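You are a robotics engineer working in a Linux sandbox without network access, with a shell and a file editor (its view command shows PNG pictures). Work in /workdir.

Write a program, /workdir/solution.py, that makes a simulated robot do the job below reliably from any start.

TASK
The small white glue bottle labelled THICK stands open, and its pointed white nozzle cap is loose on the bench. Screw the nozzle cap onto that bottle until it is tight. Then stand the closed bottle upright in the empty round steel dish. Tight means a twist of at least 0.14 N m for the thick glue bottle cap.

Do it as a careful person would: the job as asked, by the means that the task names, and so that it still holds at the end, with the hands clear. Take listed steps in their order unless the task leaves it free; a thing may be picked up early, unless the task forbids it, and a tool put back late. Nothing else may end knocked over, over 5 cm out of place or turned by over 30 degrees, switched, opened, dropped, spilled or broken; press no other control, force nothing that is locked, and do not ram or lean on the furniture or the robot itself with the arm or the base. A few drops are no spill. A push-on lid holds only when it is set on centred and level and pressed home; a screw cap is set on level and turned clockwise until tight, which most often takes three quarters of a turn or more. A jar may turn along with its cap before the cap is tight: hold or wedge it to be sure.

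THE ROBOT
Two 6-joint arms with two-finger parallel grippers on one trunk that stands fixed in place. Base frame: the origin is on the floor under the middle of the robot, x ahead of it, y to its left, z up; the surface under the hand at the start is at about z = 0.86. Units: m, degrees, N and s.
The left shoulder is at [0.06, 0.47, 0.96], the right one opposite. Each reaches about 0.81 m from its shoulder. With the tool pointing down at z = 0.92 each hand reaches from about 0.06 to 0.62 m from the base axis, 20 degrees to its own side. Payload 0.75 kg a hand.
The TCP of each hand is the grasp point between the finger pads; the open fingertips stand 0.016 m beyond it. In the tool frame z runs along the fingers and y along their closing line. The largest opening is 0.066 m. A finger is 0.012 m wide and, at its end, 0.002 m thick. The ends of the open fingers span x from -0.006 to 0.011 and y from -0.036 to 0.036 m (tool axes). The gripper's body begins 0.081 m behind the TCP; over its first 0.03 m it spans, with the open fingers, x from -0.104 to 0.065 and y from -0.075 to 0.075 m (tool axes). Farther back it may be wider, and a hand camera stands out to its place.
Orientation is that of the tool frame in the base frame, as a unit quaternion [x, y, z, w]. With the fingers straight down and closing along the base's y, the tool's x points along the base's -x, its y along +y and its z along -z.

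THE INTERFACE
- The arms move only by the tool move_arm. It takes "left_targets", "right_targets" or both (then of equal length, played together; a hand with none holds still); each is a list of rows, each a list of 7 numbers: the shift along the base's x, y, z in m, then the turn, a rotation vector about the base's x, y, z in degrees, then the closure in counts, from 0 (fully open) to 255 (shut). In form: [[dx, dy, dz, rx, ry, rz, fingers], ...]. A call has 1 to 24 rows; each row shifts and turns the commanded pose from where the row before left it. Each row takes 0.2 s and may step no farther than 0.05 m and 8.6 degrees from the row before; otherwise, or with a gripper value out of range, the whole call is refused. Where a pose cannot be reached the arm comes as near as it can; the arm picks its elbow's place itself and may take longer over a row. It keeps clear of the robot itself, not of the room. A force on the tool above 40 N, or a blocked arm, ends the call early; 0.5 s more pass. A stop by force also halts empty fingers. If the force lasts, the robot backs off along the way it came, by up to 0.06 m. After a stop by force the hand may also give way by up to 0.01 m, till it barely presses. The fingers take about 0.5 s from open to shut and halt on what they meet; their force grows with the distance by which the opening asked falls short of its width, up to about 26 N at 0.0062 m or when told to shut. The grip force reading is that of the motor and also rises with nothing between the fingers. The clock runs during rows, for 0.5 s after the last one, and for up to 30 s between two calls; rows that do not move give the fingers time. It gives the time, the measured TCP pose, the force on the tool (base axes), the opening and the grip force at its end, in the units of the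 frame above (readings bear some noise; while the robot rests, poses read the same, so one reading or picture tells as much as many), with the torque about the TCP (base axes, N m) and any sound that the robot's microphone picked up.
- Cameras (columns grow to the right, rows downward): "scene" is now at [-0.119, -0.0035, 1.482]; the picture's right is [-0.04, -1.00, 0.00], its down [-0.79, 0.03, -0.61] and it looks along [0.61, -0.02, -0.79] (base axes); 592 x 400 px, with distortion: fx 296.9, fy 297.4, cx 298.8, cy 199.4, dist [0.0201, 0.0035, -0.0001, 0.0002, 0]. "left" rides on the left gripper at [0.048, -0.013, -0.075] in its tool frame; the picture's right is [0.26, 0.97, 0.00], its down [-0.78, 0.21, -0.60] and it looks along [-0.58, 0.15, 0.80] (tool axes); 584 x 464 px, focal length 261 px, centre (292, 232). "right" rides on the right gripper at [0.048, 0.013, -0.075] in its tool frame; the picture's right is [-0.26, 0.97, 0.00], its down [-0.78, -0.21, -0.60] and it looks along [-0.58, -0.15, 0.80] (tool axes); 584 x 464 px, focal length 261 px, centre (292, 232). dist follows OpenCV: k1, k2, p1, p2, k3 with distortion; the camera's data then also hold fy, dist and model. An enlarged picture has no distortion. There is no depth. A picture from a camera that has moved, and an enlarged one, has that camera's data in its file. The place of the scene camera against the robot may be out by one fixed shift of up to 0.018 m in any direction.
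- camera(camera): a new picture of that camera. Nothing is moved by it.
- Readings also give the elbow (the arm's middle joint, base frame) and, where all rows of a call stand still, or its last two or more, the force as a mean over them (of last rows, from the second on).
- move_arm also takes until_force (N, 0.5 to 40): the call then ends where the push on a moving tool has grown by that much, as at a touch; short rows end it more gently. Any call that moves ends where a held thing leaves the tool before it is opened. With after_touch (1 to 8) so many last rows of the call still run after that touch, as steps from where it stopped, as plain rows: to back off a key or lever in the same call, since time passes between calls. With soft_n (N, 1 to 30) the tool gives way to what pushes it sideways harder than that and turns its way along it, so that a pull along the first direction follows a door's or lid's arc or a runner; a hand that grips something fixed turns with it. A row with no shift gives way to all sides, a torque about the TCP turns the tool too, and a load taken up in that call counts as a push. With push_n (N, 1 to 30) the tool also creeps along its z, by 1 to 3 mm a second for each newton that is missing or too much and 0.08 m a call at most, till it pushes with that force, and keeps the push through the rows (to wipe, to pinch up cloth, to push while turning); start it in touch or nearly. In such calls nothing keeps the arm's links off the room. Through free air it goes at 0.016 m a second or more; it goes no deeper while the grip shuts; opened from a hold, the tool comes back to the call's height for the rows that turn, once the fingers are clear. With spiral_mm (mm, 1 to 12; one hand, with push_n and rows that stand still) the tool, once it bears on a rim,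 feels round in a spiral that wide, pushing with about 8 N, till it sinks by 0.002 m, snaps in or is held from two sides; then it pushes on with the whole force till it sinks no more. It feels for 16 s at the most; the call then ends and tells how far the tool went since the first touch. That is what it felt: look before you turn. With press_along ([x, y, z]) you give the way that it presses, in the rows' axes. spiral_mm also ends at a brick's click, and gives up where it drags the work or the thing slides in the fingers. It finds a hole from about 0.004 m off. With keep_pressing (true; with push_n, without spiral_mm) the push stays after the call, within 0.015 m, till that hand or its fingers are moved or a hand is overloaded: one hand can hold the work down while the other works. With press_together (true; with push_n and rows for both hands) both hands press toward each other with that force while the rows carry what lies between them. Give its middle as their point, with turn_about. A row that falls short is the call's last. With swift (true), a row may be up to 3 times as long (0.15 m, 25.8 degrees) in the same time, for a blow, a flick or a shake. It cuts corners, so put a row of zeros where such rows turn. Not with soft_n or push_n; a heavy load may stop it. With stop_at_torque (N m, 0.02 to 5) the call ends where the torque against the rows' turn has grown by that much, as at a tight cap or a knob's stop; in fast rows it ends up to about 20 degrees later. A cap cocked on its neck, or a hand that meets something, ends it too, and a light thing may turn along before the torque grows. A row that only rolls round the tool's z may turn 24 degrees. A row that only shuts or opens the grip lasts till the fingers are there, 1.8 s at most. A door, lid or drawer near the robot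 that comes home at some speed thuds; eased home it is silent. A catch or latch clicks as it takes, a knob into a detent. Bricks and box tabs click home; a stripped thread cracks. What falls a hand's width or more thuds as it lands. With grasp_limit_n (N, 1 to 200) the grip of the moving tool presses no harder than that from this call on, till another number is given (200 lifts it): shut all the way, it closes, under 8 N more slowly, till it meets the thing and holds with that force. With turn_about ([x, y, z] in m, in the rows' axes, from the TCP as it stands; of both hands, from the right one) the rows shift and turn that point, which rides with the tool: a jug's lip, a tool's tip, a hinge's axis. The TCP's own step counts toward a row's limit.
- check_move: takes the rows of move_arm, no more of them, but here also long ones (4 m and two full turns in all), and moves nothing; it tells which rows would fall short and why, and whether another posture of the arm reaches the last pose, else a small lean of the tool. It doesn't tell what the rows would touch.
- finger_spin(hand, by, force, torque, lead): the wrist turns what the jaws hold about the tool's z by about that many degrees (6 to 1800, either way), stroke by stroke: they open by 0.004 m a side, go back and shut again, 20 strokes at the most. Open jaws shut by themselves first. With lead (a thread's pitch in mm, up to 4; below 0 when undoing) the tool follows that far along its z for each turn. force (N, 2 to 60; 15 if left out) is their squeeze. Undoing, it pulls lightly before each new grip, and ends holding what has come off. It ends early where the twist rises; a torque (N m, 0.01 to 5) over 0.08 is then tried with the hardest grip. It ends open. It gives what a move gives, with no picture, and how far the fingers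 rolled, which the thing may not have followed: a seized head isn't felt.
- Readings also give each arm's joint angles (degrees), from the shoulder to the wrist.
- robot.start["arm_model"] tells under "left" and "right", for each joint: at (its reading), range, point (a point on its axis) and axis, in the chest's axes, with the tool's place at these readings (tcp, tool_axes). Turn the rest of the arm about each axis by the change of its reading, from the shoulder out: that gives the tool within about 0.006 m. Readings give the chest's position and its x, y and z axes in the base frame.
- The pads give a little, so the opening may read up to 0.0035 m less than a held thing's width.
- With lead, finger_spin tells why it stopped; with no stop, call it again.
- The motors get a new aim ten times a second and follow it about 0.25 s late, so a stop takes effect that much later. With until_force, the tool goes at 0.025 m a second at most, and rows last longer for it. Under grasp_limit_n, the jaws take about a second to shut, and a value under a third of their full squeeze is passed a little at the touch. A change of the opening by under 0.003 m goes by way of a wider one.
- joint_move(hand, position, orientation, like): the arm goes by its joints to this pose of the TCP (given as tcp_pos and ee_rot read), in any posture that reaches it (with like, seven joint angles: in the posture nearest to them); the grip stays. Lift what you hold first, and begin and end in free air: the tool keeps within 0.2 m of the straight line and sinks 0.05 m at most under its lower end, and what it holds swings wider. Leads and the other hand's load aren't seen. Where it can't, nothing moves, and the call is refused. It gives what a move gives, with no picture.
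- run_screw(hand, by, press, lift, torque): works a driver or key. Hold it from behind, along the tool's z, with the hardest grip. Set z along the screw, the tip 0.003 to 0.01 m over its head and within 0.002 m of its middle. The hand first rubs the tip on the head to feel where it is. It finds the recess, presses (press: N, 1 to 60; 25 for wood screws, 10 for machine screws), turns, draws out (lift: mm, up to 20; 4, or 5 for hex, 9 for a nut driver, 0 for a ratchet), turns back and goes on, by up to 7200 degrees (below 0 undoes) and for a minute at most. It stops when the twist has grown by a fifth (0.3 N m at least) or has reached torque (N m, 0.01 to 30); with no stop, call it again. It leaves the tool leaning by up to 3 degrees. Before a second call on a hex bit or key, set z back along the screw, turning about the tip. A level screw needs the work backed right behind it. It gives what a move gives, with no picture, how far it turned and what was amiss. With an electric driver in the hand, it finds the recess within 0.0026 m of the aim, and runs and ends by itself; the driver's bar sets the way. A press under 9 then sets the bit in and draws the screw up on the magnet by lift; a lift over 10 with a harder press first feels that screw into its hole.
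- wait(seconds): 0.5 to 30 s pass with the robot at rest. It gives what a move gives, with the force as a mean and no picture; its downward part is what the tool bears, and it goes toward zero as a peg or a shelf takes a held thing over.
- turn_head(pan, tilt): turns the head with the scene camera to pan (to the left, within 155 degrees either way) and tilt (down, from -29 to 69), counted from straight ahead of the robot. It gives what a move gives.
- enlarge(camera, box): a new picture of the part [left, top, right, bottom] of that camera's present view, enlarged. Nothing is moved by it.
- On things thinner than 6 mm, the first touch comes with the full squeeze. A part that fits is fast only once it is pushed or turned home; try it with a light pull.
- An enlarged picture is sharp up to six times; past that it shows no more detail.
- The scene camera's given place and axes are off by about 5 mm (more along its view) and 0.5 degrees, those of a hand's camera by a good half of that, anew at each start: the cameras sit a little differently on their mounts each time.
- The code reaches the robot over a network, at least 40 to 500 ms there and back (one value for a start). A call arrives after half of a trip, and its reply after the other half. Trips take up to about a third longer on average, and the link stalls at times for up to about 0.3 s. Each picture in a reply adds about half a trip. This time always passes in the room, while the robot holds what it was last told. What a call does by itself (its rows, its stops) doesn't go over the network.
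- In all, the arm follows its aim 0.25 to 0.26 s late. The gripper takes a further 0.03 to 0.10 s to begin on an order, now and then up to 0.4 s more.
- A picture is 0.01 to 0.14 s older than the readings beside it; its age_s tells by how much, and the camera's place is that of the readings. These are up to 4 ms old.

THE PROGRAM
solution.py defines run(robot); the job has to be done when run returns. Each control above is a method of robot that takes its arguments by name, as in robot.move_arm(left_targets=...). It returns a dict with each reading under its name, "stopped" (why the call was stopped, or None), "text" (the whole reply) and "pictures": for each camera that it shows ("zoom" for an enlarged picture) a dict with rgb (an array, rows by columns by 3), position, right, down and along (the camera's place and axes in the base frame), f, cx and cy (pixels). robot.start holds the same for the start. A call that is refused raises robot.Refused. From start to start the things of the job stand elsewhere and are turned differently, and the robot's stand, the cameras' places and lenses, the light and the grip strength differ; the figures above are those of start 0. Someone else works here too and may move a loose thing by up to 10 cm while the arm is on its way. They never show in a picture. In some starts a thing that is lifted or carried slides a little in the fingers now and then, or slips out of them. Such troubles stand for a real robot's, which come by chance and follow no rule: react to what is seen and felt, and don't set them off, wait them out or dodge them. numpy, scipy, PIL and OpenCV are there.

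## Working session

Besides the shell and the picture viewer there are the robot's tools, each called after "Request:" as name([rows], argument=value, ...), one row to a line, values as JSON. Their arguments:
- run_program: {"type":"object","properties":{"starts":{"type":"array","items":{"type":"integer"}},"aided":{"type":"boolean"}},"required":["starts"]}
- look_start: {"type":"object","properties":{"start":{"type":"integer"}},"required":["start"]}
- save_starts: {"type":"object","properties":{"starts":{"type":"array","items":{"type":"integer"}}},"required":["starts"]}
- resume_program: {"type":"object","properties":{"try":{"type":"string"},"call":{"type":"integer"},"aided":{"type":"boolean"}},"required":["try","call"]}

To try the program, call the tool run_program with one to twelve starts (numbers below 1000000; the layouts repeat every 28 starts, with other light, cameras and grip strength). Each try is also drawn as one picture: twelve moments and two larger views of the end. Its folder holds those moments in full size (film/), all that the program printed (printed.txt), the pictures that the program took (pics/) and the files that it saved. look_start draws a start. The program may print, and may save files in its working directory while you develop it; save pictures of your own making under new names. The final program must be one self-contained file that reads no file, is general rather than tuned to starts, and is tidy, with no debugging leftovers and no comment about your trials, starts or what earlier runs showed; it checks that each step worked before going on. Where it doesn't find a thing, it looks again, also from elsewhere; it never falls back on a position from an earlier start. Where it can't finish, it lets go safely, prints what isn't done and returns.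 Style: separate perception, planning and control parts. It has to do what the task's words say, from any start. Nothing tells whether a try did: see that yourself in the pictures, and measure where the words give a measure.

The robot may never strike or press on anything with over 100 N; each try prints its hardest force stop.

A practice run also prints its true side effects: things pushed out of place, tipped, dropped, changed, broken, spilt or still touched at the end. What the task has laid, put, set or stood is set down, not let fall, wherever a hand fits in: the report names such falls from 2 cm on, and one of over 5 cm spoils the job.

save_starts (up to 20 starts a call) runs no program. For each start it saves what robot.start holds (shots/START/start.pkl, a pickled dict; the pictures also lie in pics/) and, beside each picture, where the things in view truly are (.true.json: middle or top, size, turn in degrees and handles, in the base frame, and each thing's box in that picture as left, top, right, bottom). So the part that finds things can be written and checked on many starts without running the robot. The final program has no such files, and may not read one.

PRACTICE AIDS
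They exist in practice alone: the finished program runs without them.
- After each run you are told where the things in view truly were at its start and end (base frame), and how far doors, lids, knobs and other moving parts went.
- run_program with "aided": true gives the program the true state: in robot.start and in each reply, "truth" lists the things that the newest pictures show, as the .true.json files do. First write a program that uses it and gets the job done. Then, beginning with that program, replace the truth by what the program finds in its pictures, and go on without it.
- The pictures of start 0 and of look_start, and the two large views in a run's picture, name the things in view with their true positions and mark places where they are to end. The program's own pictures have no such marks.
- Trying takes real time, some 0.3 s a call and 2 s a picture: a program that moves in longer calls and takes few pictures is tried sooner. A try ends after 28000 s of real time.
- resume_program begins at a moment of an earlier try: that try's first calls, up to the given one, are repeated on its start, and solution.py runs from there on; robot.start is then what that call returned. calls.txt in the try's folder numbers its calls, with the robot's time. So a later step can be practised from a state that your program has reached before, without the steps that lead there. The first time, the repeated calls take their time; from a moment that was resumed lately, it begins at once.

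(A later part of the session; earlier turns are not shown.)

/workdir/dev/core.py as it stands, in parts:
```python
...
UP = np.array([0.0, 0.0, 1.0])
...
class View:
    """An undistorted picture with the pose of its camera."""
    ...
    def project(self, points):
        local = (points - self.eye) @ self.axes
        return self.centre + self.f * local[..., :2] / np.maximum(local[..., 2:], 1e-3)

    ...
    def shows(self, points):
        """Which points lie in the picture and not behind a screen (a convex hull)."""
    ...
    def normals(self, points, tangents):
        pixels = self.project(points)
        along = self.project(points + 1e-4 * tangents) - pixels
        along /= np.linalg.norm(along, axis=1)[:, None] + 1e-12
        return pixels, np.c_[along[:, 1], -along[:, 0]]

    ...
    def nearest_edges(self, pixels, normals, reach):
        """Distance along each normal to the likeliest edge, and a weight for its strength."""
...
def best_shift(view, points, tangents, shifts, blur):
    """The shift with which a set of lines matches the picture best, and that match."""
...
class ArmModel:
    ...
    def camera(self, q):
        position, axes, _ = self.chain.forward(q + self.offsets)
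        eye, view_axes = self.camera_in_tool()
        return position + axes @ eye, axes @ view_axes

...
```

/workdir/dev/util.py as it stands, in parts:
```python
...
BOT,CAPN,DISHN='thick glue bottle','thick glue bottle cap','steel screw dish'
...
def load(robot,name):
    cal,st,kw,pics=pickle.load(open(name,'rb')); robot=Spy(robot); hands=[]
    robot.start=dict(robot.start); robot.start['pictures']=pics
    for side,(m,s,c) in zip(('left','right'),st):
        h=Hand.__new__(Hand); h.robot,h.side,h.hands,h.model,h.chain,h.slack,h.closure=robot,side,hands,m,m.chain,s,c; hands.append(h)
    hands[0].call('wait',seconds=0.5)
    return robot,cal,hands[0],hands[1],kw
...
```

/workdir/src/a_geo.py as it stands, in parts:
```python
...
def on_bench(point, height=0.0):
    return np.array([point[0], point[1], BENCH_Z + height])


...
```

View /tmp/m.png

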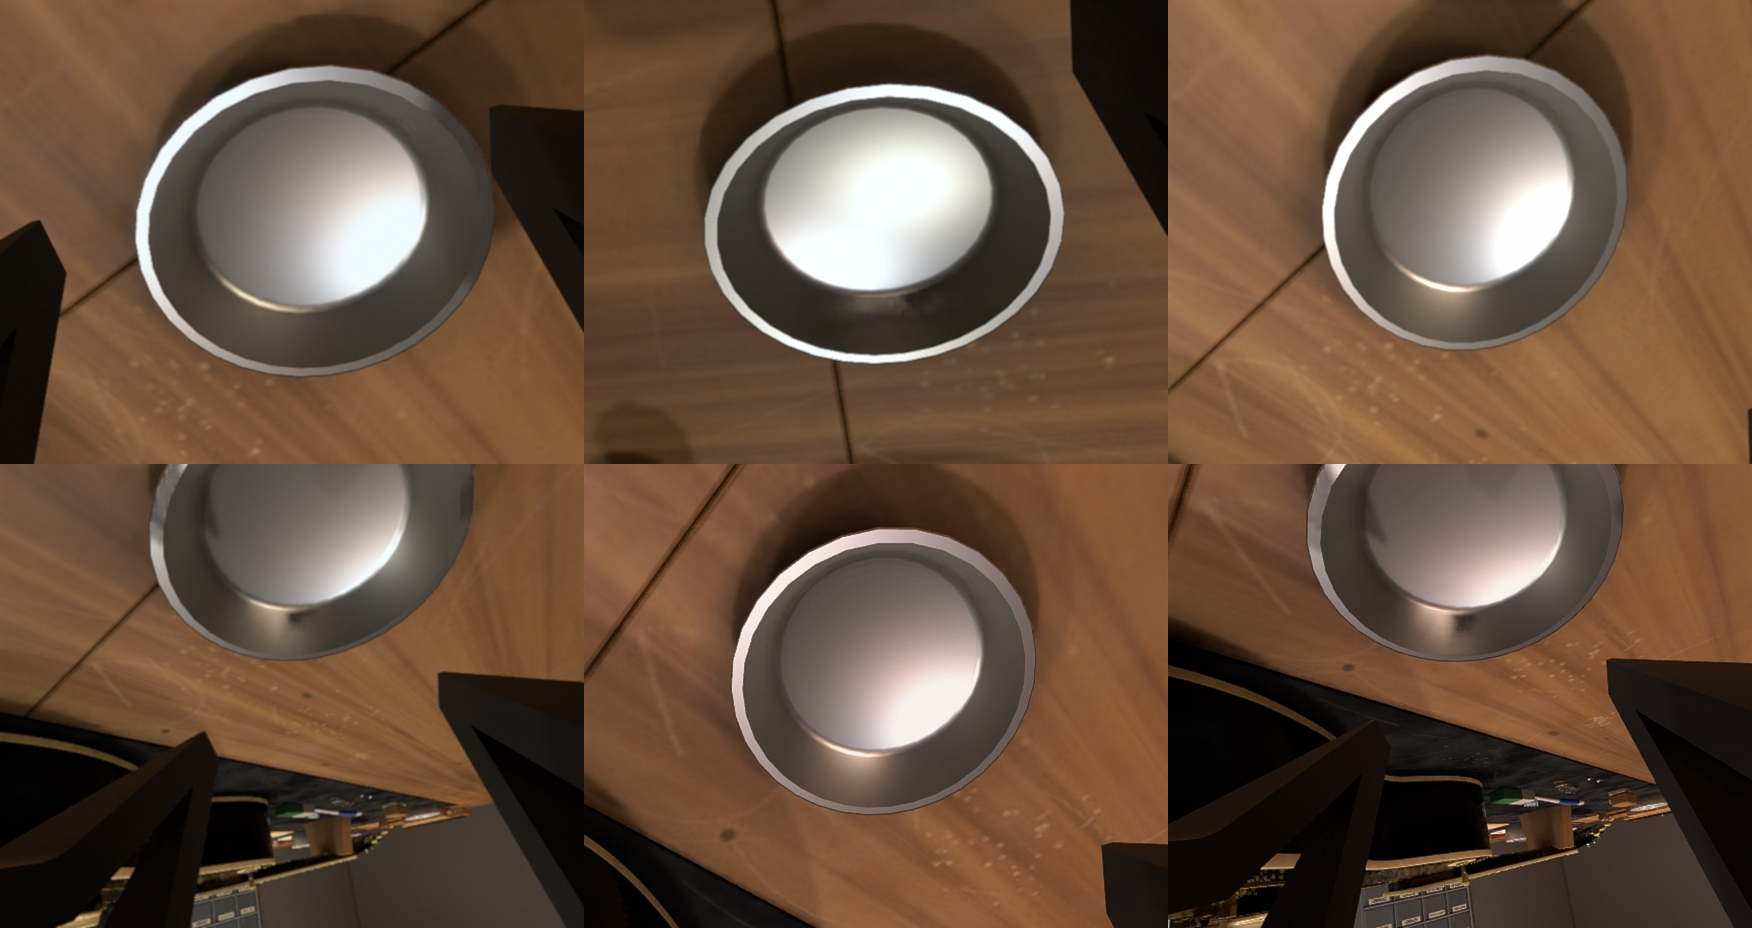

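```bash
cd /workdir && cat > dev/t8.py <<'EOF'
import sys,pickle; sys.path.insert(0,'/workdir/dev')
from util import *
from scipy.optimize import least_squares
ims,n,models=pickle.load(open('/tmp/ims.pkl','rb'))
V=[]
for k,(r,model) in enumerate(zip(['013_start16','013_start7'],models)):
    _,log=pickle.load(open(f'/workdir/runs/{r}/views.pkl','rb'))
    for o in log:
        if o['name']==DISHN:
            v=View(o['pic'],*model.camera(o['q'])); V.append((v,k,on_bench(o['c'],model.rise)))
a=np.linspace(0,2*np.pi,120,endpoint=False); D=np.c_[np.cos(a),np.sin(a),0*a]; T=np.c_[-np.sin(a),np.cos(a),0*a]
def pts(x,c): return np.vstack([c+D*x[2*i]/1000+UP*x[2*i+1]/1000 for i in range(3)]),np.vstack([T]*3)
x=np.array([44,17,41.3,18,29,2.]); cs=[]
for v,k,c in V:
    g=np.arange(-.015,.015,.001); S=np.array([(i,j,0) for i in g for j in g]); cs.append(c+best_shift(v,*pts(x,c),S,2.0)[1])
x=np.r_[x,np.zeros(2*len(V))]
for reach in(6,5,4,3,3,2,2):
    obs=[]
    for i,(v,k,c) in enumerate(V):
        P,Tn=pts(x,cs[i]+np.r_[x[6+2*i:8+2*i],0]/1000); uv,nn=v.normals(P,Tn); off,w=v.nearest_edges(uv,nn,reach); obs.append((uv+off[:,None]*nn,nn,w*v.shows(P)))
    def res(x): return np.concatenate([((v.project(pts(x,cs[i]+np.r_[x[6+2*i:8+2*i],0]/1000)[0])-obs[i][0])*obs[i][1]).sum(1)*obs[i][2] for i,(v,k,c) in enumerate(V)])
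    s=least_squares(res,x,loss='cauchy',f_scale=reach/3,max_nfev=8); x=s.x
print(x[:6],np.mean(abs(s.fun)<1)); print(np.array([(cs[i]-V[i][2])[:2]*1000+x[6+2*i:8+2*i] for i in range(len(V))]).ravel())
EOF
python3 dev/t8.py
```

```text
[43.52 17.21 41.33 19.54 29.53  2.99] 0.8686507936507937
[-4.77 -0.22 -4.87 -0.2  -4.86 -1.07 -4.8  -0.79 -5.01 -0.61 -4.62 -1.65 -4.49 -0.28 -4.75 -0.62 -0.8   0.52 -2.24 -0.42 -2.72  0.29 -0.61 -0.29 -1.79  0.93 -0.54  0.6 ]
```

Request:
run_program(starts=[28,29,30,31,33,34,39,42,47], aided=true)

```text
start 28: the program ran to its end; ended at 10 s after 7 calls; force stops 0; side effects: none; picture: runs/022_start28/film.png
truly, at the start (base frame, m): thick glue bottle middle [0.504, -0.012, 0.889], turned -3.0 degrees; screw dish top [0.405, -0.066, 0.862], turned -66.0 degrees; steel screw dish middle [0.405, -0.066, 0.869], turned -66.0 degrees; thick glue bottle cap middle [0.4, -0.18, 0.881], turned -90.0 degrees; green battery middle [0.56, -0.185, 0.887], turned -90.0 degrees; pickup selector switch middle [0.65, 0.266, 0.967], turned to -0.0 degrees (shut -22.0, open 22.0); black spare pickup middle [0.59, -0.26, 0.873], turned -90.0 degrees; bass thumbwheel middle [0.711, 0.062, 0.971], turned to 0.0 degrees (shut 0.0, open 360.0)
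truly, at the end (base frame, m): thick glue bottle middle [0.504, -0.012, 0.889], turned -3.0 degrees; screw dish top [0.405, -0.066, 0.862], turned -66.0 degrees; thick glue bottle cap middle [0.4, -0.18, 0.881], turned -90.0 degrees; pickup screw middle [0.56, 0.472, 0.865], turned -90.0 degrees; pickup screw middle [0.56, 0.442, 0.865], turned -90.0 degrees; felt oil pad middle [0.585, 0.63, 0.877], turned -90.0 degrees; guitar bridge middle [0.595, 0.435, 0.869], turned -10.0 degrees; black spare pickup middle [0.59, -0.26, 0.873], turned -90.0 degrees; green battery middle [0.56, -0.185, 0.887], turned -90.0 degrees; soldering iron middle [0.691, -0.385, 0.904], turned 0.0 degrees; old toothbrush middle [0.665, 0.53, 0.871], turned -88.0 degrees; soldering iron stand middle [0.68, -0.385, 0.889], turned -90.0 degrees; steel screw dish middle [0.405, -0.066, 0.869], turned -66.0 degrees; soldering iron cord middle [0.66, -0.525, 0.868]; green buffing compound bar middle [0.653, 0.382, 0.871], turned -84.0 degrees; bone nut blank middle [0.635, 0.745, 0.866], turned -82.0 degrees
truly, parts that move: pickup selector switch turns from -22 (shut) to 22 (open) degrees: -0 at the start, -0 to -0 on the way, -0 at the end; bass thumbwheel turns from 0 (shut) to 360 (open) degrees: 0 at the start, 0 to 0 on the way, 0 at the end
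[0.34 0.54 1.07] [-15.76 -14.99 103.71   1.08  89.4   -0.74]
[ 0.34 -0.4   1.07] [ 14.05 -14.88 104.34   0.89  88.4   -0.71]

start 29: the program ran to its end; ended at 10 s after 7 calls; force stops 0; side effects: none; picture: runs/022_start29/film.png
truly, at the start (base frame, m): thick glue bottle middle [0.442, -0.179, 0.889], turned -81.0 degrees; screw dish top [0.403, 0.254, 0.862], turned -43.0 degrees; thick glue bottle cap middle [0.4, -0.13, 0.881], turned -90.0 degrees; steel screw dish middle [0.403, 0.254, 0.869], turned -43.0 degrees; green battery middle [0.56, -0.135, 0.887], turned -90.0 degrees; black spare pickup middle [0.59, -0.21, 0.873], turned -90.0 degrees; soldering iron middle [0.691, -0.335, 0.904], turned 0.0 degrees
truly, at the end (base frame, m): thick glue bottle middle [0.442, -0.179, 0.889], turned -81.0 degrees; screw dish top [0.403, 0.254, 0.862], turned -43.0 degrees; pickup screw middle [0.56, 0.522, 0.865], turned -90.0 degrees; pickup screw middle [0.56, 0.492, 0.865], turned -90.0 degrees; guitar bridge middle [0.595, 0.485, 0.869], turned -10.0 degrees; thick glue bottle cap middle [0.4, -0.13, 0.881], turned -90.0 degrees; felt oil pad middle [0.585, 0.68, 0.877], turned -90.0 degrees; steel screw dish middle [0.403, 0.254, 0.869], turned -43.0 degrees; soldering iron middle [0.691, -0.335, 0.904], turned 0.0 degrees; black spare pickup middle [0.59, -0.21, 0.873], turned -90.0 degrees; green buffing compound bar middle [0.653, 0.432, 0.871], turned -84.0 degrees; old toothbrush middle [0.665, 0.58, 0.871], turned -88.0 degrees; soldering iron cord middle [0.66, -0.475, 0.868]; green battery middle [0.56, -0.135, 0.887], turned -90.0 degrees; soldering iron stand middle [0.68, -0.335, 0.889], turned -90.0 degrees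; pickup selector switch middle [0.65, 0.316, 0.967], turned to -0.0 degrees (shut -22.0, open 22.0)
truly, parts that move: pickup selector switch turns from -22 (shut) to 22 (open) degrees: -0 at the start, -0 to -0 on the way, -0 at the end
[0.34 0.54 1.07] [-15.74 -14.93 104.19   0.98  88.85  -0.85]
[ 0.34 -0.4   1.07] [ 14.32 -14.9  104.33   0.55  88.46  -0.56]

start 30: the program ran to its end; ended at 11 s after 7 calls; force stops 0; side effects: none; picture: runs/022_start30/film.png
truly, at the start (base frame, m): thick glue bottle middle [0.46, -0.136, 0.889], turned -176.0 degrees; screw dish top [0.396, -0.025, 0.862], turned 80.0 degrees; steel screw dish middle [0.396, -0.025, 0.869], turned 80.0 degrees; thick glue bottle cap middle [0.4, -0.13, 0.881], turned -90.0 degrees; green battery middle [0.56, -0.135, 0.887], turned -90.0 degrees; black spare pickup middle [0.59, -0.21, 0.873], turned -90.0 degrees; soldering iron middle [0.691, -0.335, 0.904], turned 0.0 degrees; soldering iron stand middle [0.68, -0.335, 0.889], turned -90.0 degrees; bass thumbwheel middle [0.711, 0.112, 0.971], turned to 0.0 degrees (shut 0.0, open 360.0)
truly, at the end (base frame, m): thick glue bottle middle [0.46, -0.136, 0.889], turned -176.0 degrees; screw dish top [0.396, -0.025, 0.862], turned 80.0 degrees; pickup screw middle [0.56, 0.522, 0.865], turned -90.0 degrees; pickup screw middle [0.56, 0.492, 0.865], turned -90.0 degrees; guitar bridge middle [0.595, 0.485, 0.869], turned -10.0 degrees; thick glue bottle cap middle [0.4, -0.13, 0.881], turned -90.0 degrees; felt oil pad middle [0.585, 0.68, 0.877], turned -90.0 degrees; soldering iron middle [0.691, -0.335, 0.904], turned 0.0 degrees; black spare pickup middle [0.59, -0.21, 0.873], turned -90.0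 degrees; green buffing compound bar middle [0.653, 0.432, 0.871], turned -84.0 degrees; green battery middle [0.56, -0.135, 0.887], turned -90.0 degrees; soldering iron cord middle [0.66, -0.475, 0.868]; old toothbrush middle [0.665, 0.58, 0.871], turned -88.0 degrees; soldering iron stand middle [0.68, -0.335, 0.889], turned -90.0 degrees; pickup selector switch middle [0.65, 0.316, 0.967], turned to -0.0 degrees (shut -22.0, open 22.0); steel screw dish middle [0.396, -0.025, 0.869], turned 80.0 degrees
truly, parts that move: bass thumbwheel turns from 0 (shut) to 360 (open) degrees: 0 at the start, 0 to 0 on the way, 0 at the end; pickup selector switch turns from -22 (shut) to 22 (open) degrees: -0 at the start, -0 to -0 on the way, -0 at the end
[0.34 0.54 1.07] [-15.93 -15.18 104.1    1.14  88.96  -1.15]
[ 0.34 -0.4   1.07] [ 14.87 -15.13 104.77   0.41  88.16  -0.13]

start 31: the program ran to its end; ended at 10 s after 7 calls; force stops 0; side effects: none; picture: runs/022_start31/film.png
truly, at the start (base frame, m): thick glue bottle middle [0.264, -0.068, 0.889], turned -143.0 degrees; screw dish top [0.282, 0.089, 0.862], turned -39.0 degrees; thick glue bottle cap middle [0.35, -0.13, 0.881], turned -90.0 degrees; steel screw dish middle [0.282, 0.089, 0.869], turned -39.0 degrees; green battery middle [0.51, -0.135, 0.887], turned -90.0 degrees; black spare pickup middle [0.54, -0.21, 0.873], turned -90.0 degrees; soldering iron middle [0.641, -0.335, 0.904], turned 0.0 degrees; bass thumbwheel middle [0.661, 0.112, 0.971], turned to 0.0 degrees (shut 0.0, open 360.0); pickup selector switch middle [0.6, 0.316, 0.967], turned to -0.0 degrees (shut -22.0, open 22.0); soldering iron stand middle [0.63, -0.335, 0.889], turned -90.0 degrees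; black test probe middle [0.665, -0.258, 0.868], turned 180.0 degrees; red test probe middle [0.671, -0.236, 0.868], turned 180.0 degrees; tailpiece middle [0.7, -0.01, 0.966], turned to -0.0 degrees (shut 0.0, open 110.0)
truly, at the end (base frame, m): thick glue bottle middle [0.264, -0.068, 0.889], turned -143.0 degrees; screw dish top [0.282, 0.089, 0.862], turned -39.0 degrees; pickup screw middle [0.51, 0.521, 0.865], turned -90.0 degrees; pickup screw middle [0.51, 0.491, 0.865], turned -90.0 degrees; guitar bridge middle [0.545, 0.485, 0.869], turned -10.0 degrees; felt oil pad middle [0.535, 0.68, 0.877], turned -90.0 degrees; thick glue bottle cap middle [0.35, -0.13, 0.881], turned -90.0 degrees; soldering iron middle [0.641, -0.335, 0.904], turned 0.0 degrees; black spare pickup middle [0.54, -0.21, 0.873], turned -90.0 degrees; old toothbrush middle [0.615, 0.58, 0.871], turned -88.0 degrees; green buffing compound bar middle [0.603, 0.432, 0.871], turned -84.0 degrees; soldering iron cord middle [0.61, -0.475, 0.868]; soldering iron stand middle [0.63, -0.335, 0.889], turned -90.0 degrees; green battery middle [0.51, -0.135, 0.887], turned -90.0 degrees; pickup selector switch middle [0.6, 0.316, 0.967], turned to -0.0 degrees (shut -22.0, open 22.0); bone nut blank middle [0.585, 0.795, 0.866], turned -82.0 degrees
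truly, parts that move: bass thumbwheel turns from 0 (shut) to 360 (open) degrees: 0 at the start, 0 to 0 on the way, 0 at the end; pickup selector switch turns from -22 (shut) to 22 (open) degrees: -0 at the start, -0 to -0 on the way, -0 at the end; tailpiece turns from 0 (shut) to 110 (open) degrees: -0 at the start, -0 to -0 on the way, -0 at the end; top tool chest drawer slides from 0 (shut) to 375 (open) mm: 0 at the start, 0 to 0 on the way, 0 at the end
[0.34 0.54 1.07] [-15.86 -15.23 104.26   1.    88.97  -0.96]
[ 0.34 -0.4   1.07] [ 14.1  -14.99 104.05   0.95  89.26  -1.01]

start 33: the program ran to its end; ended at 8 s after 7 calls; force stops 0; side effects: none; picture: runs/022_start33/film.png
truly, at the start (base frame, m): thick glue bottle middle [0.455, -0.139, 0.889], turned 171.0 degrees; screw dish top [0.367, 0.144, 0.862], turned 60.0 degrees; thick glue bottle cap middle [0.35, -0.13, 0.881], turned -90.0 degrees; steel screw dish middle [0.367, 0.144, 0.869], turned 60.0 degrees; green battery middle [0.51, -0.135, 0.887], turned -90.0 degrees; black spare pickup middle [0.54, -0.21, 0.873], turned -90.0 degrees; soldering iron middle [0.641, -0.335, 0.904], turned 0.0 degrees; soldering iron stand middle [0.63, -0.335, 0.889], turned -90.0 degrees; black test probe middle [0.665, -0.258, 0.868], turned 180.0 degrees; red test probe middle [0.671, -0.236, 0.868], turned 180.0 degrees; bass thumbwheel middle [0.661, 0.112, 0.971], turned to 0.0 degrees (shut 0.0, open 360.0); soldering iron cord middle [0.61, -0.475, 0.868]; tailpiece middle [0.7, -0.01, 0.966], turned to -0.0 degrees (shut 0.0, open 110.0); pickup selector switch middle [0.6, 0.316, 0.967], turned to -0.0 degrees (shut -22.0, open 22.0); brass wool pot middle [0.755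, -0.305, 0.879], turned -90.0 degrees
truly, at the end (base frame, m): thick glue bottle middle [0.455, -0.139, 0.889], turned 171.0 degrees; screw dish top [0.367, 0.144, 0.862], turned 60.0 degrees; pickup screw middle [0.51, 0.522, 0.865], turned -90.0 degrees; pickup screw middle [0.51, 0.492, 0.865], turned -90.0 degrees; guitar bridge middle [0.545, 0.485, 0.869], turned -10.0 degrees; felt oil pad middle [0.535, 0.68, 0.877], turned -90.0 degrees; soldering iron middle [0.641, -0.335, 0.904], turned 0.0 degrees; thick glue bottle cap middle [0.35, -0.13, 0.881], turned -90.0 degrees; black spare pickup middle [0.54, -0.21, 0.873], turned -90.0 degrees; old toothbrush middle [0.615, 0.58, 0.871], turned -88.0 degrees; soldering iron cord middle [0.61, -0.475, 0.868]; green buffing compound bar middle [0.603, 0.432, 0.871], turned -84.0 degrees; soldering iron stand middle [0.63, -0.335, 0.889], turned -90.0 degrees; green battery middle [0.51, -0.135, 0.887], turned -90.0 degrees; pickup selector switch middle [0.6, 0.316, 0.967], turned to -0.0 degrees (shut -22.0, open 22.0); bone nut blank middle [0.585, 0.795, 0.866], turned -82.0 degrees
truly, parts that move: bass thumbwheel turns from 0 (shut) to 360 (open) degrees: 0 at the start, 0 to 0 on the way, 0 at the end; tailpiece turns from 0 (shut) to 110 (open) degrees: -0 at the start, -0 to -0 on the way, -0 at the end; pickup selector switch turns from -22 (shut) to 22 (open) degrees: -0 at the start, -0 to -0 on the way, -0 at the end
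[0.34 0.54 1.07] [-15.84 -14.78 103.81   1.1   88.98  -0.71]
[ 0.34 -0.4   1.07] [ 14.45 -15.45 104.92   0.53  88.31  -0.66]

start 34: the program ran to its end; ended at 9 s after 7 calls; force stops 0; side effects: none; picture: runs/022_start34/film.png
truly, at the start (base frame, m): thick glue bottle middle [0.259, 0.024, 0.889], turned -127.0 degrees; screw dish top [0.268, 0.145, 0.862], turned 171.0 degrees; steel screw dish middle [0.268, 0.145, 0.869], turned 171.0 degrees; thick glue bottle cap middle [0.35, -0.13, 0.881], turned -90.0 degrees; green battery middle [0.51, -0.135, 0.887], turned -90.0 degrees; black spare pickup middle [0.54, -0.21, 0.873], turned -90.0 degrees; bass thumbwheel middle [0.661, 0.112, 0.971], turned to 0.0 degrees (shut 0.0, open 360.0); pickup selector switch middle [0.6, 0.316, 0.967], turned to -0.0 degrees (shut -22.0, open 22.0); tailpiece middle [0.7, -0.01, 0.966], turned to -0.0 degrees (shut 0.0, open 110.0); soldering iron middle [0.641, -0.335, 0.904], turned 0.0 degrees
truly, at the end (base frame, m): thick glue bottle middle [0.259, 0.024, 0.889], turned -127.0 degrees; screw dish top [0.268, 0.145, 0.862], turned 171.0 degrees; pickup screw middle [0.51, 0.521, 0.865], turned -90.0 degrees; pickup screw middle [0.51, 0.491, 0.865], turned -90.0 degrees; guitar bridge middle [0.545, 0.485, 0.869], turned -10.0 degrees; felt oil pad middle [0.535, 0.68, 0.877], turned -90.0 degrees; soldering iron middle [0.641, -0.335, 0.904], turned 0.0 degrees; thick glue bottle cap middle [0.35, -0.13, 0.881], turned -90.0 degrees; black spare pickup middle [0.54, -0.21, 0.873], turned -90.0 degrees; old toothbrush middle [0.615, 0.58, 0.871], turned -88.0 degrees; soldering iron cord middle [0.61, -0.475, 0.868]; green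 buffing compound bar middle [0.603, 0.432, 0.871], turned -84.0 degrees; soldering iron stand middle [0.63, -0.335, 0.889], turned -90.0 degrees; pickup selector switch middle [0.6, 0.316, 0.967], turned to -0.0 degrees (shut -22.0, open 22.0); green battery middle [0.51, -0.135, 0.887], turned -90.0 degrees; bone nut blank middle [0.585, 0.795, 0.866], turned -82.0 degrees
truly, parts that move: bass thumbwheel turns from 0 (shut) to 360 (open) degrees: 0 at the start, 0 to 0 on the way, 0 at the end; pickup selector switch turns from -22 (shut) to 22 (open) degrees: -0 at the start, -0 to -0 on the way, -0 at the end; tailpiece turns from 0 (shut) to 110 (open) degrees: -0 at the start, -0 to -0 on the way, -0 at the end; top tool chest drawer slides from 0 (shut) to 375 (open) mm: 0 at the start, 0 to 0 on the way, 0 at the end
[0.34 0.55 1.07] [-15.97 -15.02 104.25   1.13  88.67  -1.18]
[ 0.34 -0.4   1.07] [ 14.05 -15.39 104.19   1.24  89.03  -1.18]

start 39: the program ran to its end; ended at 9 s after 7 calls; force stops 0; side effects: none; picture: runs/022_start39/film.png
truly, at the start (base frame, m): thick glue bottle middle [0.405, -0.127, 0.889], turned -73.0 degrees; screw dish top [0.267, 0.115, 0.862], turned 100.0 degrees; thick glue bottle cap middle [0.35, -0.18, 0.881], turned -90.0 degrees; steel screw dish middle [0.267, 0.115, 0.869], turned 100.0 degrees; green battery middle [0.51, -0.185, 0.887], turned -90.0 degrees; black spare pickup middle [0.54, -0.26, 0.873], turned -90.0 degrees; soldering iron middle [0.641, -0.385, 0.904], turned 0.0 degrees; soldering iron stand middle [0.63, -0.385, 0.889], turned -90.0 degrees; black test probe middle [0.665, -0.308, 0.868], turned 180.0 degrees; red test probe middle [0.671, -0.286, 0.868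], turned 180.0 degrees; pickup selector switch middle [0.6, 0.266, 0.967], turned to -0.0 degrees (shut -22.0, open 22.0); tailpiece middle [0.7, -0.06, 0.966], turned to -0.0 degrees (shut 0.0, open 110.0); bass thumbwheel middle [0.661, 0.062, 0.971], turned to 0.0 degrees (shut 0.0, open 360.0); soldering iron cord middle [0.61, -0.525, 0.868]
truly, at the end (base frame, m): thick glue bottle middle [0.405, -0.127, 0.889], turned -73.0 degrees; screw dish top [0.267, 0.115, 0.862], turned 100.0 degrees; pickup screw middle [0.51, 0.472, 0.865], turned -90.0 degrees; pickup screw middle [0.51, 0.442, 0.865], turned -90.0 degrees; felt oil pad middle [0.535, 0.63, 0.877], turned -90.0 degrees; thick glue bottle cap middle [0.35, -0.18, 0.881], turned -90.0 degrees; guitar bridge middle [0.545, 0.435, 0.869], turned -10.0 degrees; black spare pickup middle [0.54, -0.26, 0.873], turned -90.0 degrees; soldering iron middle [0.641, -0.385, 0.904], turned 0.0 degrees; green battery middle [0.51, -0.185, 0.887], turned -90.0 degrees; old toothbrush middle [0.615, 0.53, 0.871], turned -88.0 degrees; soldering iron stand middle [0.63, -0.385, 0.889], turned -90.0 degrees; soldering iron cord middle [0.61, -0.525, 0.868]; green buffing compound bar middle [0.603, 0.382, 0.871], turned -84.0 degrees; bone nut blank middle [0.585, 0.745, 0.866], turned -82.0 degrees; pickup selector switch middle [0.6, 0.266, 0.967], turned to -0.0 degrees (shut -22.0, open 22.0)
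truly, parts that move: pickup selector switch turns from -22 (shut) to 22 (open) degrees: -0 at the start, -0 to -0 on the way, -0 at the end; tailpiece turns from 0 (shut) to 110 (open) degrees: -0 at the start, -0 to -0 on the way, -0 at the end; bass thumbwheel turns from 0 (shut) to 360 (open) degrees: 0 at the start, 0 to 0 on the way, 0 at the end; low E tuning key turns from 0 (shut) to 360 (open) degrees: -0 at the start, -0 to -0 on the way, -0 at the end
[0.34 0.54 1.07] [-15.75 -15.21 103.88   0.88  89.32  -0.73]
[ 0.34 -0.4   1.07] [ 14.59 -14.75 103.88   0.67  88.86  -0.29]

start 42: the program ran to its end; ended at 11 s after 7 calls; force stops 0; side effects: none; picture: runs/022_start42/film.png
truly, at the start (base frame, m): thick glue bottle middle [0.49, 0.053, 0.889], turned 168.0 degrees; screw dish top [0.354, 0.144, 0.862], turned -22.0 degrees; steel screw dish middle [0.354, 0.144, 0.869], turned -22.0 degrees; thick glue bottle cap middle [0.4, -0.08, 0.881], turned -90.0 degrees; green battery middle [0.56, -0.085, 0.887], turned -90.0 degrees; black spare pickup middle [0.59, -0.16, 0.873], turned -90.0 degrees; pickup selector switch middle [0.65, 0.366, 0.967], turned to -0.0 degrees (shut -22.0, open 22.0); bass thumbwheel middle [0.711, 0.162, 0.971], turned to 0.0 degrees (shut 0.0, open 360.0)
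truly, at the end (base frame, m): thick glue bottle middle [0.49, 0.053, 0.889], turned 168.0 degrees; screw dish top [0.354, 0.144, 0.862], turned -22.0 degrees; pickup screw middle [0.56, 0.541, 0.865], turned -90.0 degrees; pickup screw middle [0.56, 0.571, 0.865], turned -90.0 degrees; guitar bridge middle [0.595, 0.535, 0.869], turned -10.0 degrees; felt oil pad middle [0.585, 0.73, 0.877], turned -90.0 degrees; thick glue bottle cap middle [0.4, -0.08, 0.881], turned -90.0 degrees; pickup selector switch middle [0.65, 0.366, 0.967], turned to -0.0 degrees (shut -22.0, open 22.0); green buffing compound bar middle [0.653, 0.482, 0.871], turned -84.0 degrees; soldering iron middle [0.691, -0.285, 0.904], turned 0.0 degrees; soldering iron cord middle [0.66, -0.425, 0.868]; old toothbrush middle [0.665, 0.63, 0.871], turned -88.0 degrees; black spare pickup middle [0.59, -0.16, 0.873], turned -90.0 degrees; soldering iron stand middle [0.68, -0.285, 0.889], turned -90.0 degrees; green battery middle [0.56, -0.085, 0.887], turned -90.0 degrees
truly, parts that move: pickup selector switch turns from -22 (shut) to 22 (open) degrees: -0 at the start, -0 to -0 on the way, -0 at the end; bass thumbwheel turns from 0 (shut) to 360 (open) degrees: 0 at the start, 0 to 0 on the way, 0 at the end
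[0.34 0.54 1.07] [-15.86 -15.09 104.5    0.96  88.8   -0.85]
[ 0.34 -0.4   1.07] [ 14.05 -14.63 103.51   0.94  89.34  -0.94]

start 47: the program ran to its end; ended at 9 s after 7 calls; force stops 0; side effects: none; picture: runs/022_start47/film.png
truly, at the start (base frame, m): thick glue bottle middle [0.42, 0.098, 0.889], turned 150.0 degrees; screw dish top [0.427, 0.244, 0.862], turned 130.0 degrees; thick glue bottle cap middle [0.4, -0.08, 0.881], turned -90.0 degrees; steel screw dish middle [0.427, 0.244, 0.869], turned 130.0 degrees; green battery middle [0.56, -0.085, 0.887], turned -90.0 degrees; black spare pickup middle [0.59, -0.16, 0.873], turned -90.0 degrees; pickup selector switch middle [0.65, 0.366, 0.967], turned to -0.0 degrees (shut -22.0, open 22.0); bass thumbwheel middle [0.711, 0.162, 0.971], turned to 0.0 degrees (shut 0.0, open 360.0)
truly, at the end (base frame, m): thick glue bottle middle [0.42, 0.098, 0.889], turned 150.0 degrees; screw dish top [0.427, 0.244, 0.862], turned 130.0 degrees; pickup screw middle [0.56, 0.542, 0.865], turned -90.0 degrees; pickup screw middle [0.56, 0.572, 0.865], turned -90.0 degrees; guitar bridge middle [0.595, 0.535, 0.869], turned -10.0 degrees; felt oil pad middle [0.585, 0.73, 0.877], turned -90.0 degrees; steel screw dish middle [0.427, 0.244, 0.869], turned 130.0 degrees; pickup selector switch middle [0.65, 0.366, 0.967], turned to -0.0 degrees (shut -22.0, open 22.0); green buffing compound bar middle [0.653, 0.482, 0.871], turned -84.0 degrees; thick glue bottle cap middle [0.4, -0.08, 0.881], turned -90.0 degrees; soldering iron cord middle [0.66, -0.425, 0.868]; soldering iron middle [0.691, -0.285, 0.904], turned 0.0 degrees; old toothbrush middle [0.665, 0.63, 0.871], turned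 -88.0 degrees; black spare pickup middle [0.59, -0.16, 0.873], turned -90.0 degrees; soldering iron stand middle [0.68, -0.285, 0.889], turned -90.0 degrees; green battery middle [0.56, -0.085, 0.887], turned -90.0 degrees
truly, parts that move: pickup selector switch turns from -22 (shut) to 22 (open) degrees: -0 at the start, -0 to -0 on the way, -0 at the end; bass thumbwheel turns from 0 (shut) to 360 (open) degrees: 0 at the start, 0 to 0 on the way, 0 at the end
[0.34 0.55 1.07] [-15.94 -15.01 104.5    0.88  88.49  -0.93]
[ 0.34 -0.4   1.07] [ 14.19 -15.18 103.44   1.04  89.82  -0.92]
```

```bash
cd /workdir && ls && wc -l src/*.py dev/*.py
```

```text
dev
pics
runs
shots
solution.py
src
start0
   205 src/a_geo.py
   302 src/b_perc.py
   137 src/c_ctrl.py
     3 dev/build.py
    78 dev/bundle.py
   644 dev/core.py
    45 dev/fingerfit.py
    83 dev/kin.py
    15 dev/mont.py
    25 dev/plot.py
    47 dev/shapefit.py
    15 dev/t1.py
    15 dev/t2.py
    43 dev/t3.py
    33 dev/t4.py
    16 dev/t5.py
    13 dev/t6.py
    20 dev/t7.py
    23 dev/t8.py
    75 dev/util.py
   142 dev/vis.py
  1979 total
```

```bash
cd /workdir && cat src/a_geo.py
```

```text
"""Screw the nozzle cap onto the glue bottle, then stand the closed bottle in the steel dish."""
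from dataclasses import dataclass

import cv2
import numpy as np
from scipy.spatial import ConvexHull
from scipy.spatial.transform import Rotation

UP = np.array([0.0, 0.0, 1.0])
BENCH_Z = 0.86
FULL_OPENING = 0.066


class Failure(Exception):
    """A step did not work."""


# ======================================================================================
# Geometry
# ======================================================================================

def unit(v):
    return v / np.linalg.norm(v)


def skew(v):
    return np.array([[0, -v[2], v[1]], [v[2], 0, -v[0]], [-v[1], v[0], 0]])


def turn(vector):
    """Rotation matrix of a rotation vector in radians."""
    angle = np.linalg.norm(vector)
    if angle < 1e-12:
        return np.eye(3)
    k = skew(np.asarray(vector) / angle)
    return np.eye(3) + np.sin(angle) * k + (1 - np.cos(angle)) * k @ k


def turn_vector(matrix):
    return Rotation.from_matrix(matrix).as_rotvec()


def yaw(degrees):
    return turn(np.radians(degrees) * UP)


def angle_between(a, b):
    return np.degrees(np.arctan2(np.linalg.norm(np.cross(a, b)), a @ b))


def turn_onto(a, b):
    """The shortest rotation that takes direction a to direction b."""
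    normal = np.cross(a, b)
    return turn(normal / (np.linalg.norm(normal) + 1e-12) * np.radians(angle_between(a, b)))


def frame_about(axis, toward):
    """Axes with z along `axis` and x as near to `toward` as can be."""
    x = toward - axis * (toward @ axis)
    x = unit(x if np.linalg.norm(x) > 1e-9 else np.cross(axis, [0.3, 0.5, 0.8]))
    return np.column_stack([x, np.cross(axis, x), axis])


def tool_axes(heading, pitch):
    """Fingers along `heading`, `pitch` degrees below level, closing level, camera underneath."""
    h, p = np.radians([heading, pitch])
    z = np.array([np.cos(h) * np.cos(p), np.sin(h) * np.cos(p), -np.sin(p)])
    y = np.array([-np.sin(h), np.cos(h), 0.0])
    return np.column_stack([np.cross(y, z), y, z])


def on_bench(point, height=0.0):
    return np.array([point[0], point[1], BENCH_Z + height])


def level_distance(a, b):
    return float(np.hypot(a[0] - b[0], a[1] - b[1]))


class Chain:
    """Kinematics of one arm, from the robot's own arm model."""

    def __init__(self, model, chest):
        self.index = [i for i, axis in enumerate(model["axis"]) if np.linalg.norm(axis) > 0.5]
        self.zero = np.radians(model["at"])[self.index]
        self.axes = np.array([unit(np.array(model["axis"][i])) for i in self.index])
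        self.points = np.array(model["point"])[self.index] + chest
        self.limits = np.radians(model["range"])[self.index]
        self.tcp = np.array(model["tcp"]) + chest
        self.tool = Rotation.from_matrix(np.array(model["tool_axes"]).T).as_matrix()
        self.shoulder = self.points[1]

    def forward(self, q):
        """TCP position, tool axes and the Jacobian at the TCP."""
        rot, shift, axes, points = np.eye(3), np.zeros(3), [], []
        for axis, point, angle in zip(self.axes, self.points, q - self.zero):
            axes.append(rot @ axis)
            points.append(rot @ point + shift)
            rot = rot @ turn(axis * angle)
            shift = points[-1] - rot @ point
        tcp = rot @ self.tcp + shift
        return tcp, rot @ self.tool, np.vstack([np.cross(axes, tcp - points).T, np.transpose(axes)])

    def inverse(self, position, axes, seed):
        """Joint angles near `seed` for a pose, and the error that is left (m)."""
        q, weight = np.array(seed), np.repeat([1.0, 0.2], 3)
        for _ in range(40):
            p, r, jacobian = self.forward(q)
            error = weight * np.r_[position - p, turn_vector(axes @ r.T)]
            if np.linalg.norm(error) < 1e-5:
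                break
            jacobian = weight[:, None] * jacobian
            step = jacobian.T @ np.linalg.solve(jacobian @ jacobian.T + 2e-5 * np.eye(6), error)
            q = np.clip(q + step / max(1.0, np.abs(step).max() / 0.4), *self.limits.T)
        return q, float(np.linalg.norm(error))


class Solid:
    """A solid of revolution. The profile lists (radius, height, drawn) in mm from the foot up;
    a drawn ring shows as a line even inside the outline."""

    def __init__(self, name, profile, anchor):
        profile = np.array(profile, float)
        self.name, self.anchor = name, anchor
        self.r, self.z, self.drawn = profile[:, 0] / 1000, profile[:, 1] / 1000, profile[:, 2] > 0
        self.height, self.radius = self.z.max(), self.r.max()

    def _hides(self, points, eye):
        top = int(np.argmax(self.z)) + 1
        rays = eye - points
        rays /= np.linalg.norm(rays, axis=1)[:, None]
        steps = np.r_[np.linspace(0.0005, 0.01, 12), np.linspace(0.012, 0.07, 24)]
        on_ray = points[:, None] + steps[None, :, None] * rays[:, None]
        wall = np.interp(on_ray[..., 2], self.z[:top] + 1e-9 * np.arange(top), self.r[:top], 0, 0)
        return (np.hypot(on_ray[..., 0], on_ray[..., 1]) < wall - 0.00012).any(axis=1)

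    def edges(self, foot, axis, eye, step=0.0008):
        """Points and tangents of the lines that an eye sees."""
        frame = frame_about(axis, eye - foot)
        e = (eye - foot) @ frame
        dr, dz = np.diff(self.r), np.diff(self.z)
        points, tangents = [], []
        for i, (r, z) in enumerate(zip(self.r[:-1], self.z[:-1])):
            cos = (r + dr[i] / dz[i] * (e[2] - z)) / max(e[0], 1e-6) if dz[i] > 1e-5 else 1.0
            if abs(cos) < 1:
                seen = np.hypot(dr[i], dz[i]) * e[0] / np.hypot(e[0], e[2] - z)
                count = max(1, round(seen / step))
                t = (np.arange(count)[:, None] + 0.5) / count
                for sin in np.sqrt(1 - cos * cos) * np.array([1, -1]):
                    along = np.array([dr[i] * cos, dr[i] * sin, dz[i]])
                    points.append([r * cos, r * sin, z] + t * along)
                    tangents.append(np.tile(unit(along), (count, 1)))
            if i > 0:
                count = max(8, int(2 * np.pi * r / step))
                a = (np.arange(count) + 0.5) * 2 * np.pi / count
                below, above = (dz[k] * (e[0] * np.cos(a) - r) > dr[k] * (e[2] - z) for k in (i - 1, i))
                convex = dr[i - 1] * dz[i] - dz[i - 1] * dr[i] > 1e-12
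                a = a[((below != above) & convex) | (below & above & self.drawn[i])]
                points.append(np.c_[r * np.cos(a), r * np.sin(a), np.full(len(a), z)])
                tangents.append(np.c_[-np.sin(a), np.cos(a), 0 * a])
        points, tangents = np.vstack(points), np.vstack(tangents)
        shown = ~self._hides(points, e)
        return foot + points[shown] @ frame.T, tangents[shown] @ frame.T


BODY_PROFILE = [(0, 0, 0), (13.2, 0, 0), (15.45, 2.35, 0), (15.45, 15.4, 1), (15.45, 41.8, 0),
                (14.0, 45.9, 0), (6.21, 48.4, 1)]
CAP_PROFILE = [(8.88, 0, 0), (8.74, 14.69, 1), (4.02, 14.69, 1), (2.82, 26, 0), (2.22, 41.53, 0),
               (1.67, 42.64, 0), (0, 42.64, 0)]
BOTTLE = Solid("bottle", BODY_PROFILE + [(6.21, 57.5, 1), (4.9, 57.5, 1), (0, 57.5, 0)], 0.04)
CAP = Solid("cap", [(0, 0, 0)] + CAP_PROFILE, 0.015)
BODY = Solid("body", BODY_PROFILE + [(0, 48.4, 0)], 0.03)
CLOSED = Solid("closed bottle", BODY_PROFILE + [(6.21, 49.4, 0)] + [(r, z + 49.4, d) for r, z, d in CAP_PROFILE], 0.045)


@dataclass
class Pose:
    """Where a solid is: the middle of its foot, and its axis."""
    foot: np.ndarray
    axis: np.ndarray

    def at(self, height):
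        return self.foot + height * self.axis

    def out_of(self, origin, axes):
        return Pose(origin + axes @ self.foot, axes @ self.axis)

    def within(self, origin, axes):
        return Pose((self.foot - origin) @ axes, self.axis @ axes)

    @property
    def tilt(self):
        return angle_between(self.axis, UP)


# One finger in the tool's axes (mm), with y counted from half the opening.
FINGER_LINES = np.array([[(7.5, -0.13, 15.4), (-1.48, -0.18, 15.29)],
                         [(-1.48, -0.18, 15.29), (-9.89, 2.14, -8.03)],
                         [(7.73, 0.69, 17.99), (12.97, 11.95, -8.03)]]) / 1000
FINGER_HULL = np.array([(-1.5, 0, 15.4), (9.7, 0, 15.4), (-1.5, 1.5, 15.4), (9.0, 1.8, 15.4),
                        (-23, 5, -45), (21, 4, -45), (-23, 28, -45), (21, 28, -45)]) / 1000


def on_both_fingers(points, opening):
    return [(points + [0, opening / 2, 0]) * [1, side, 1] for side in (1, -1)]
```

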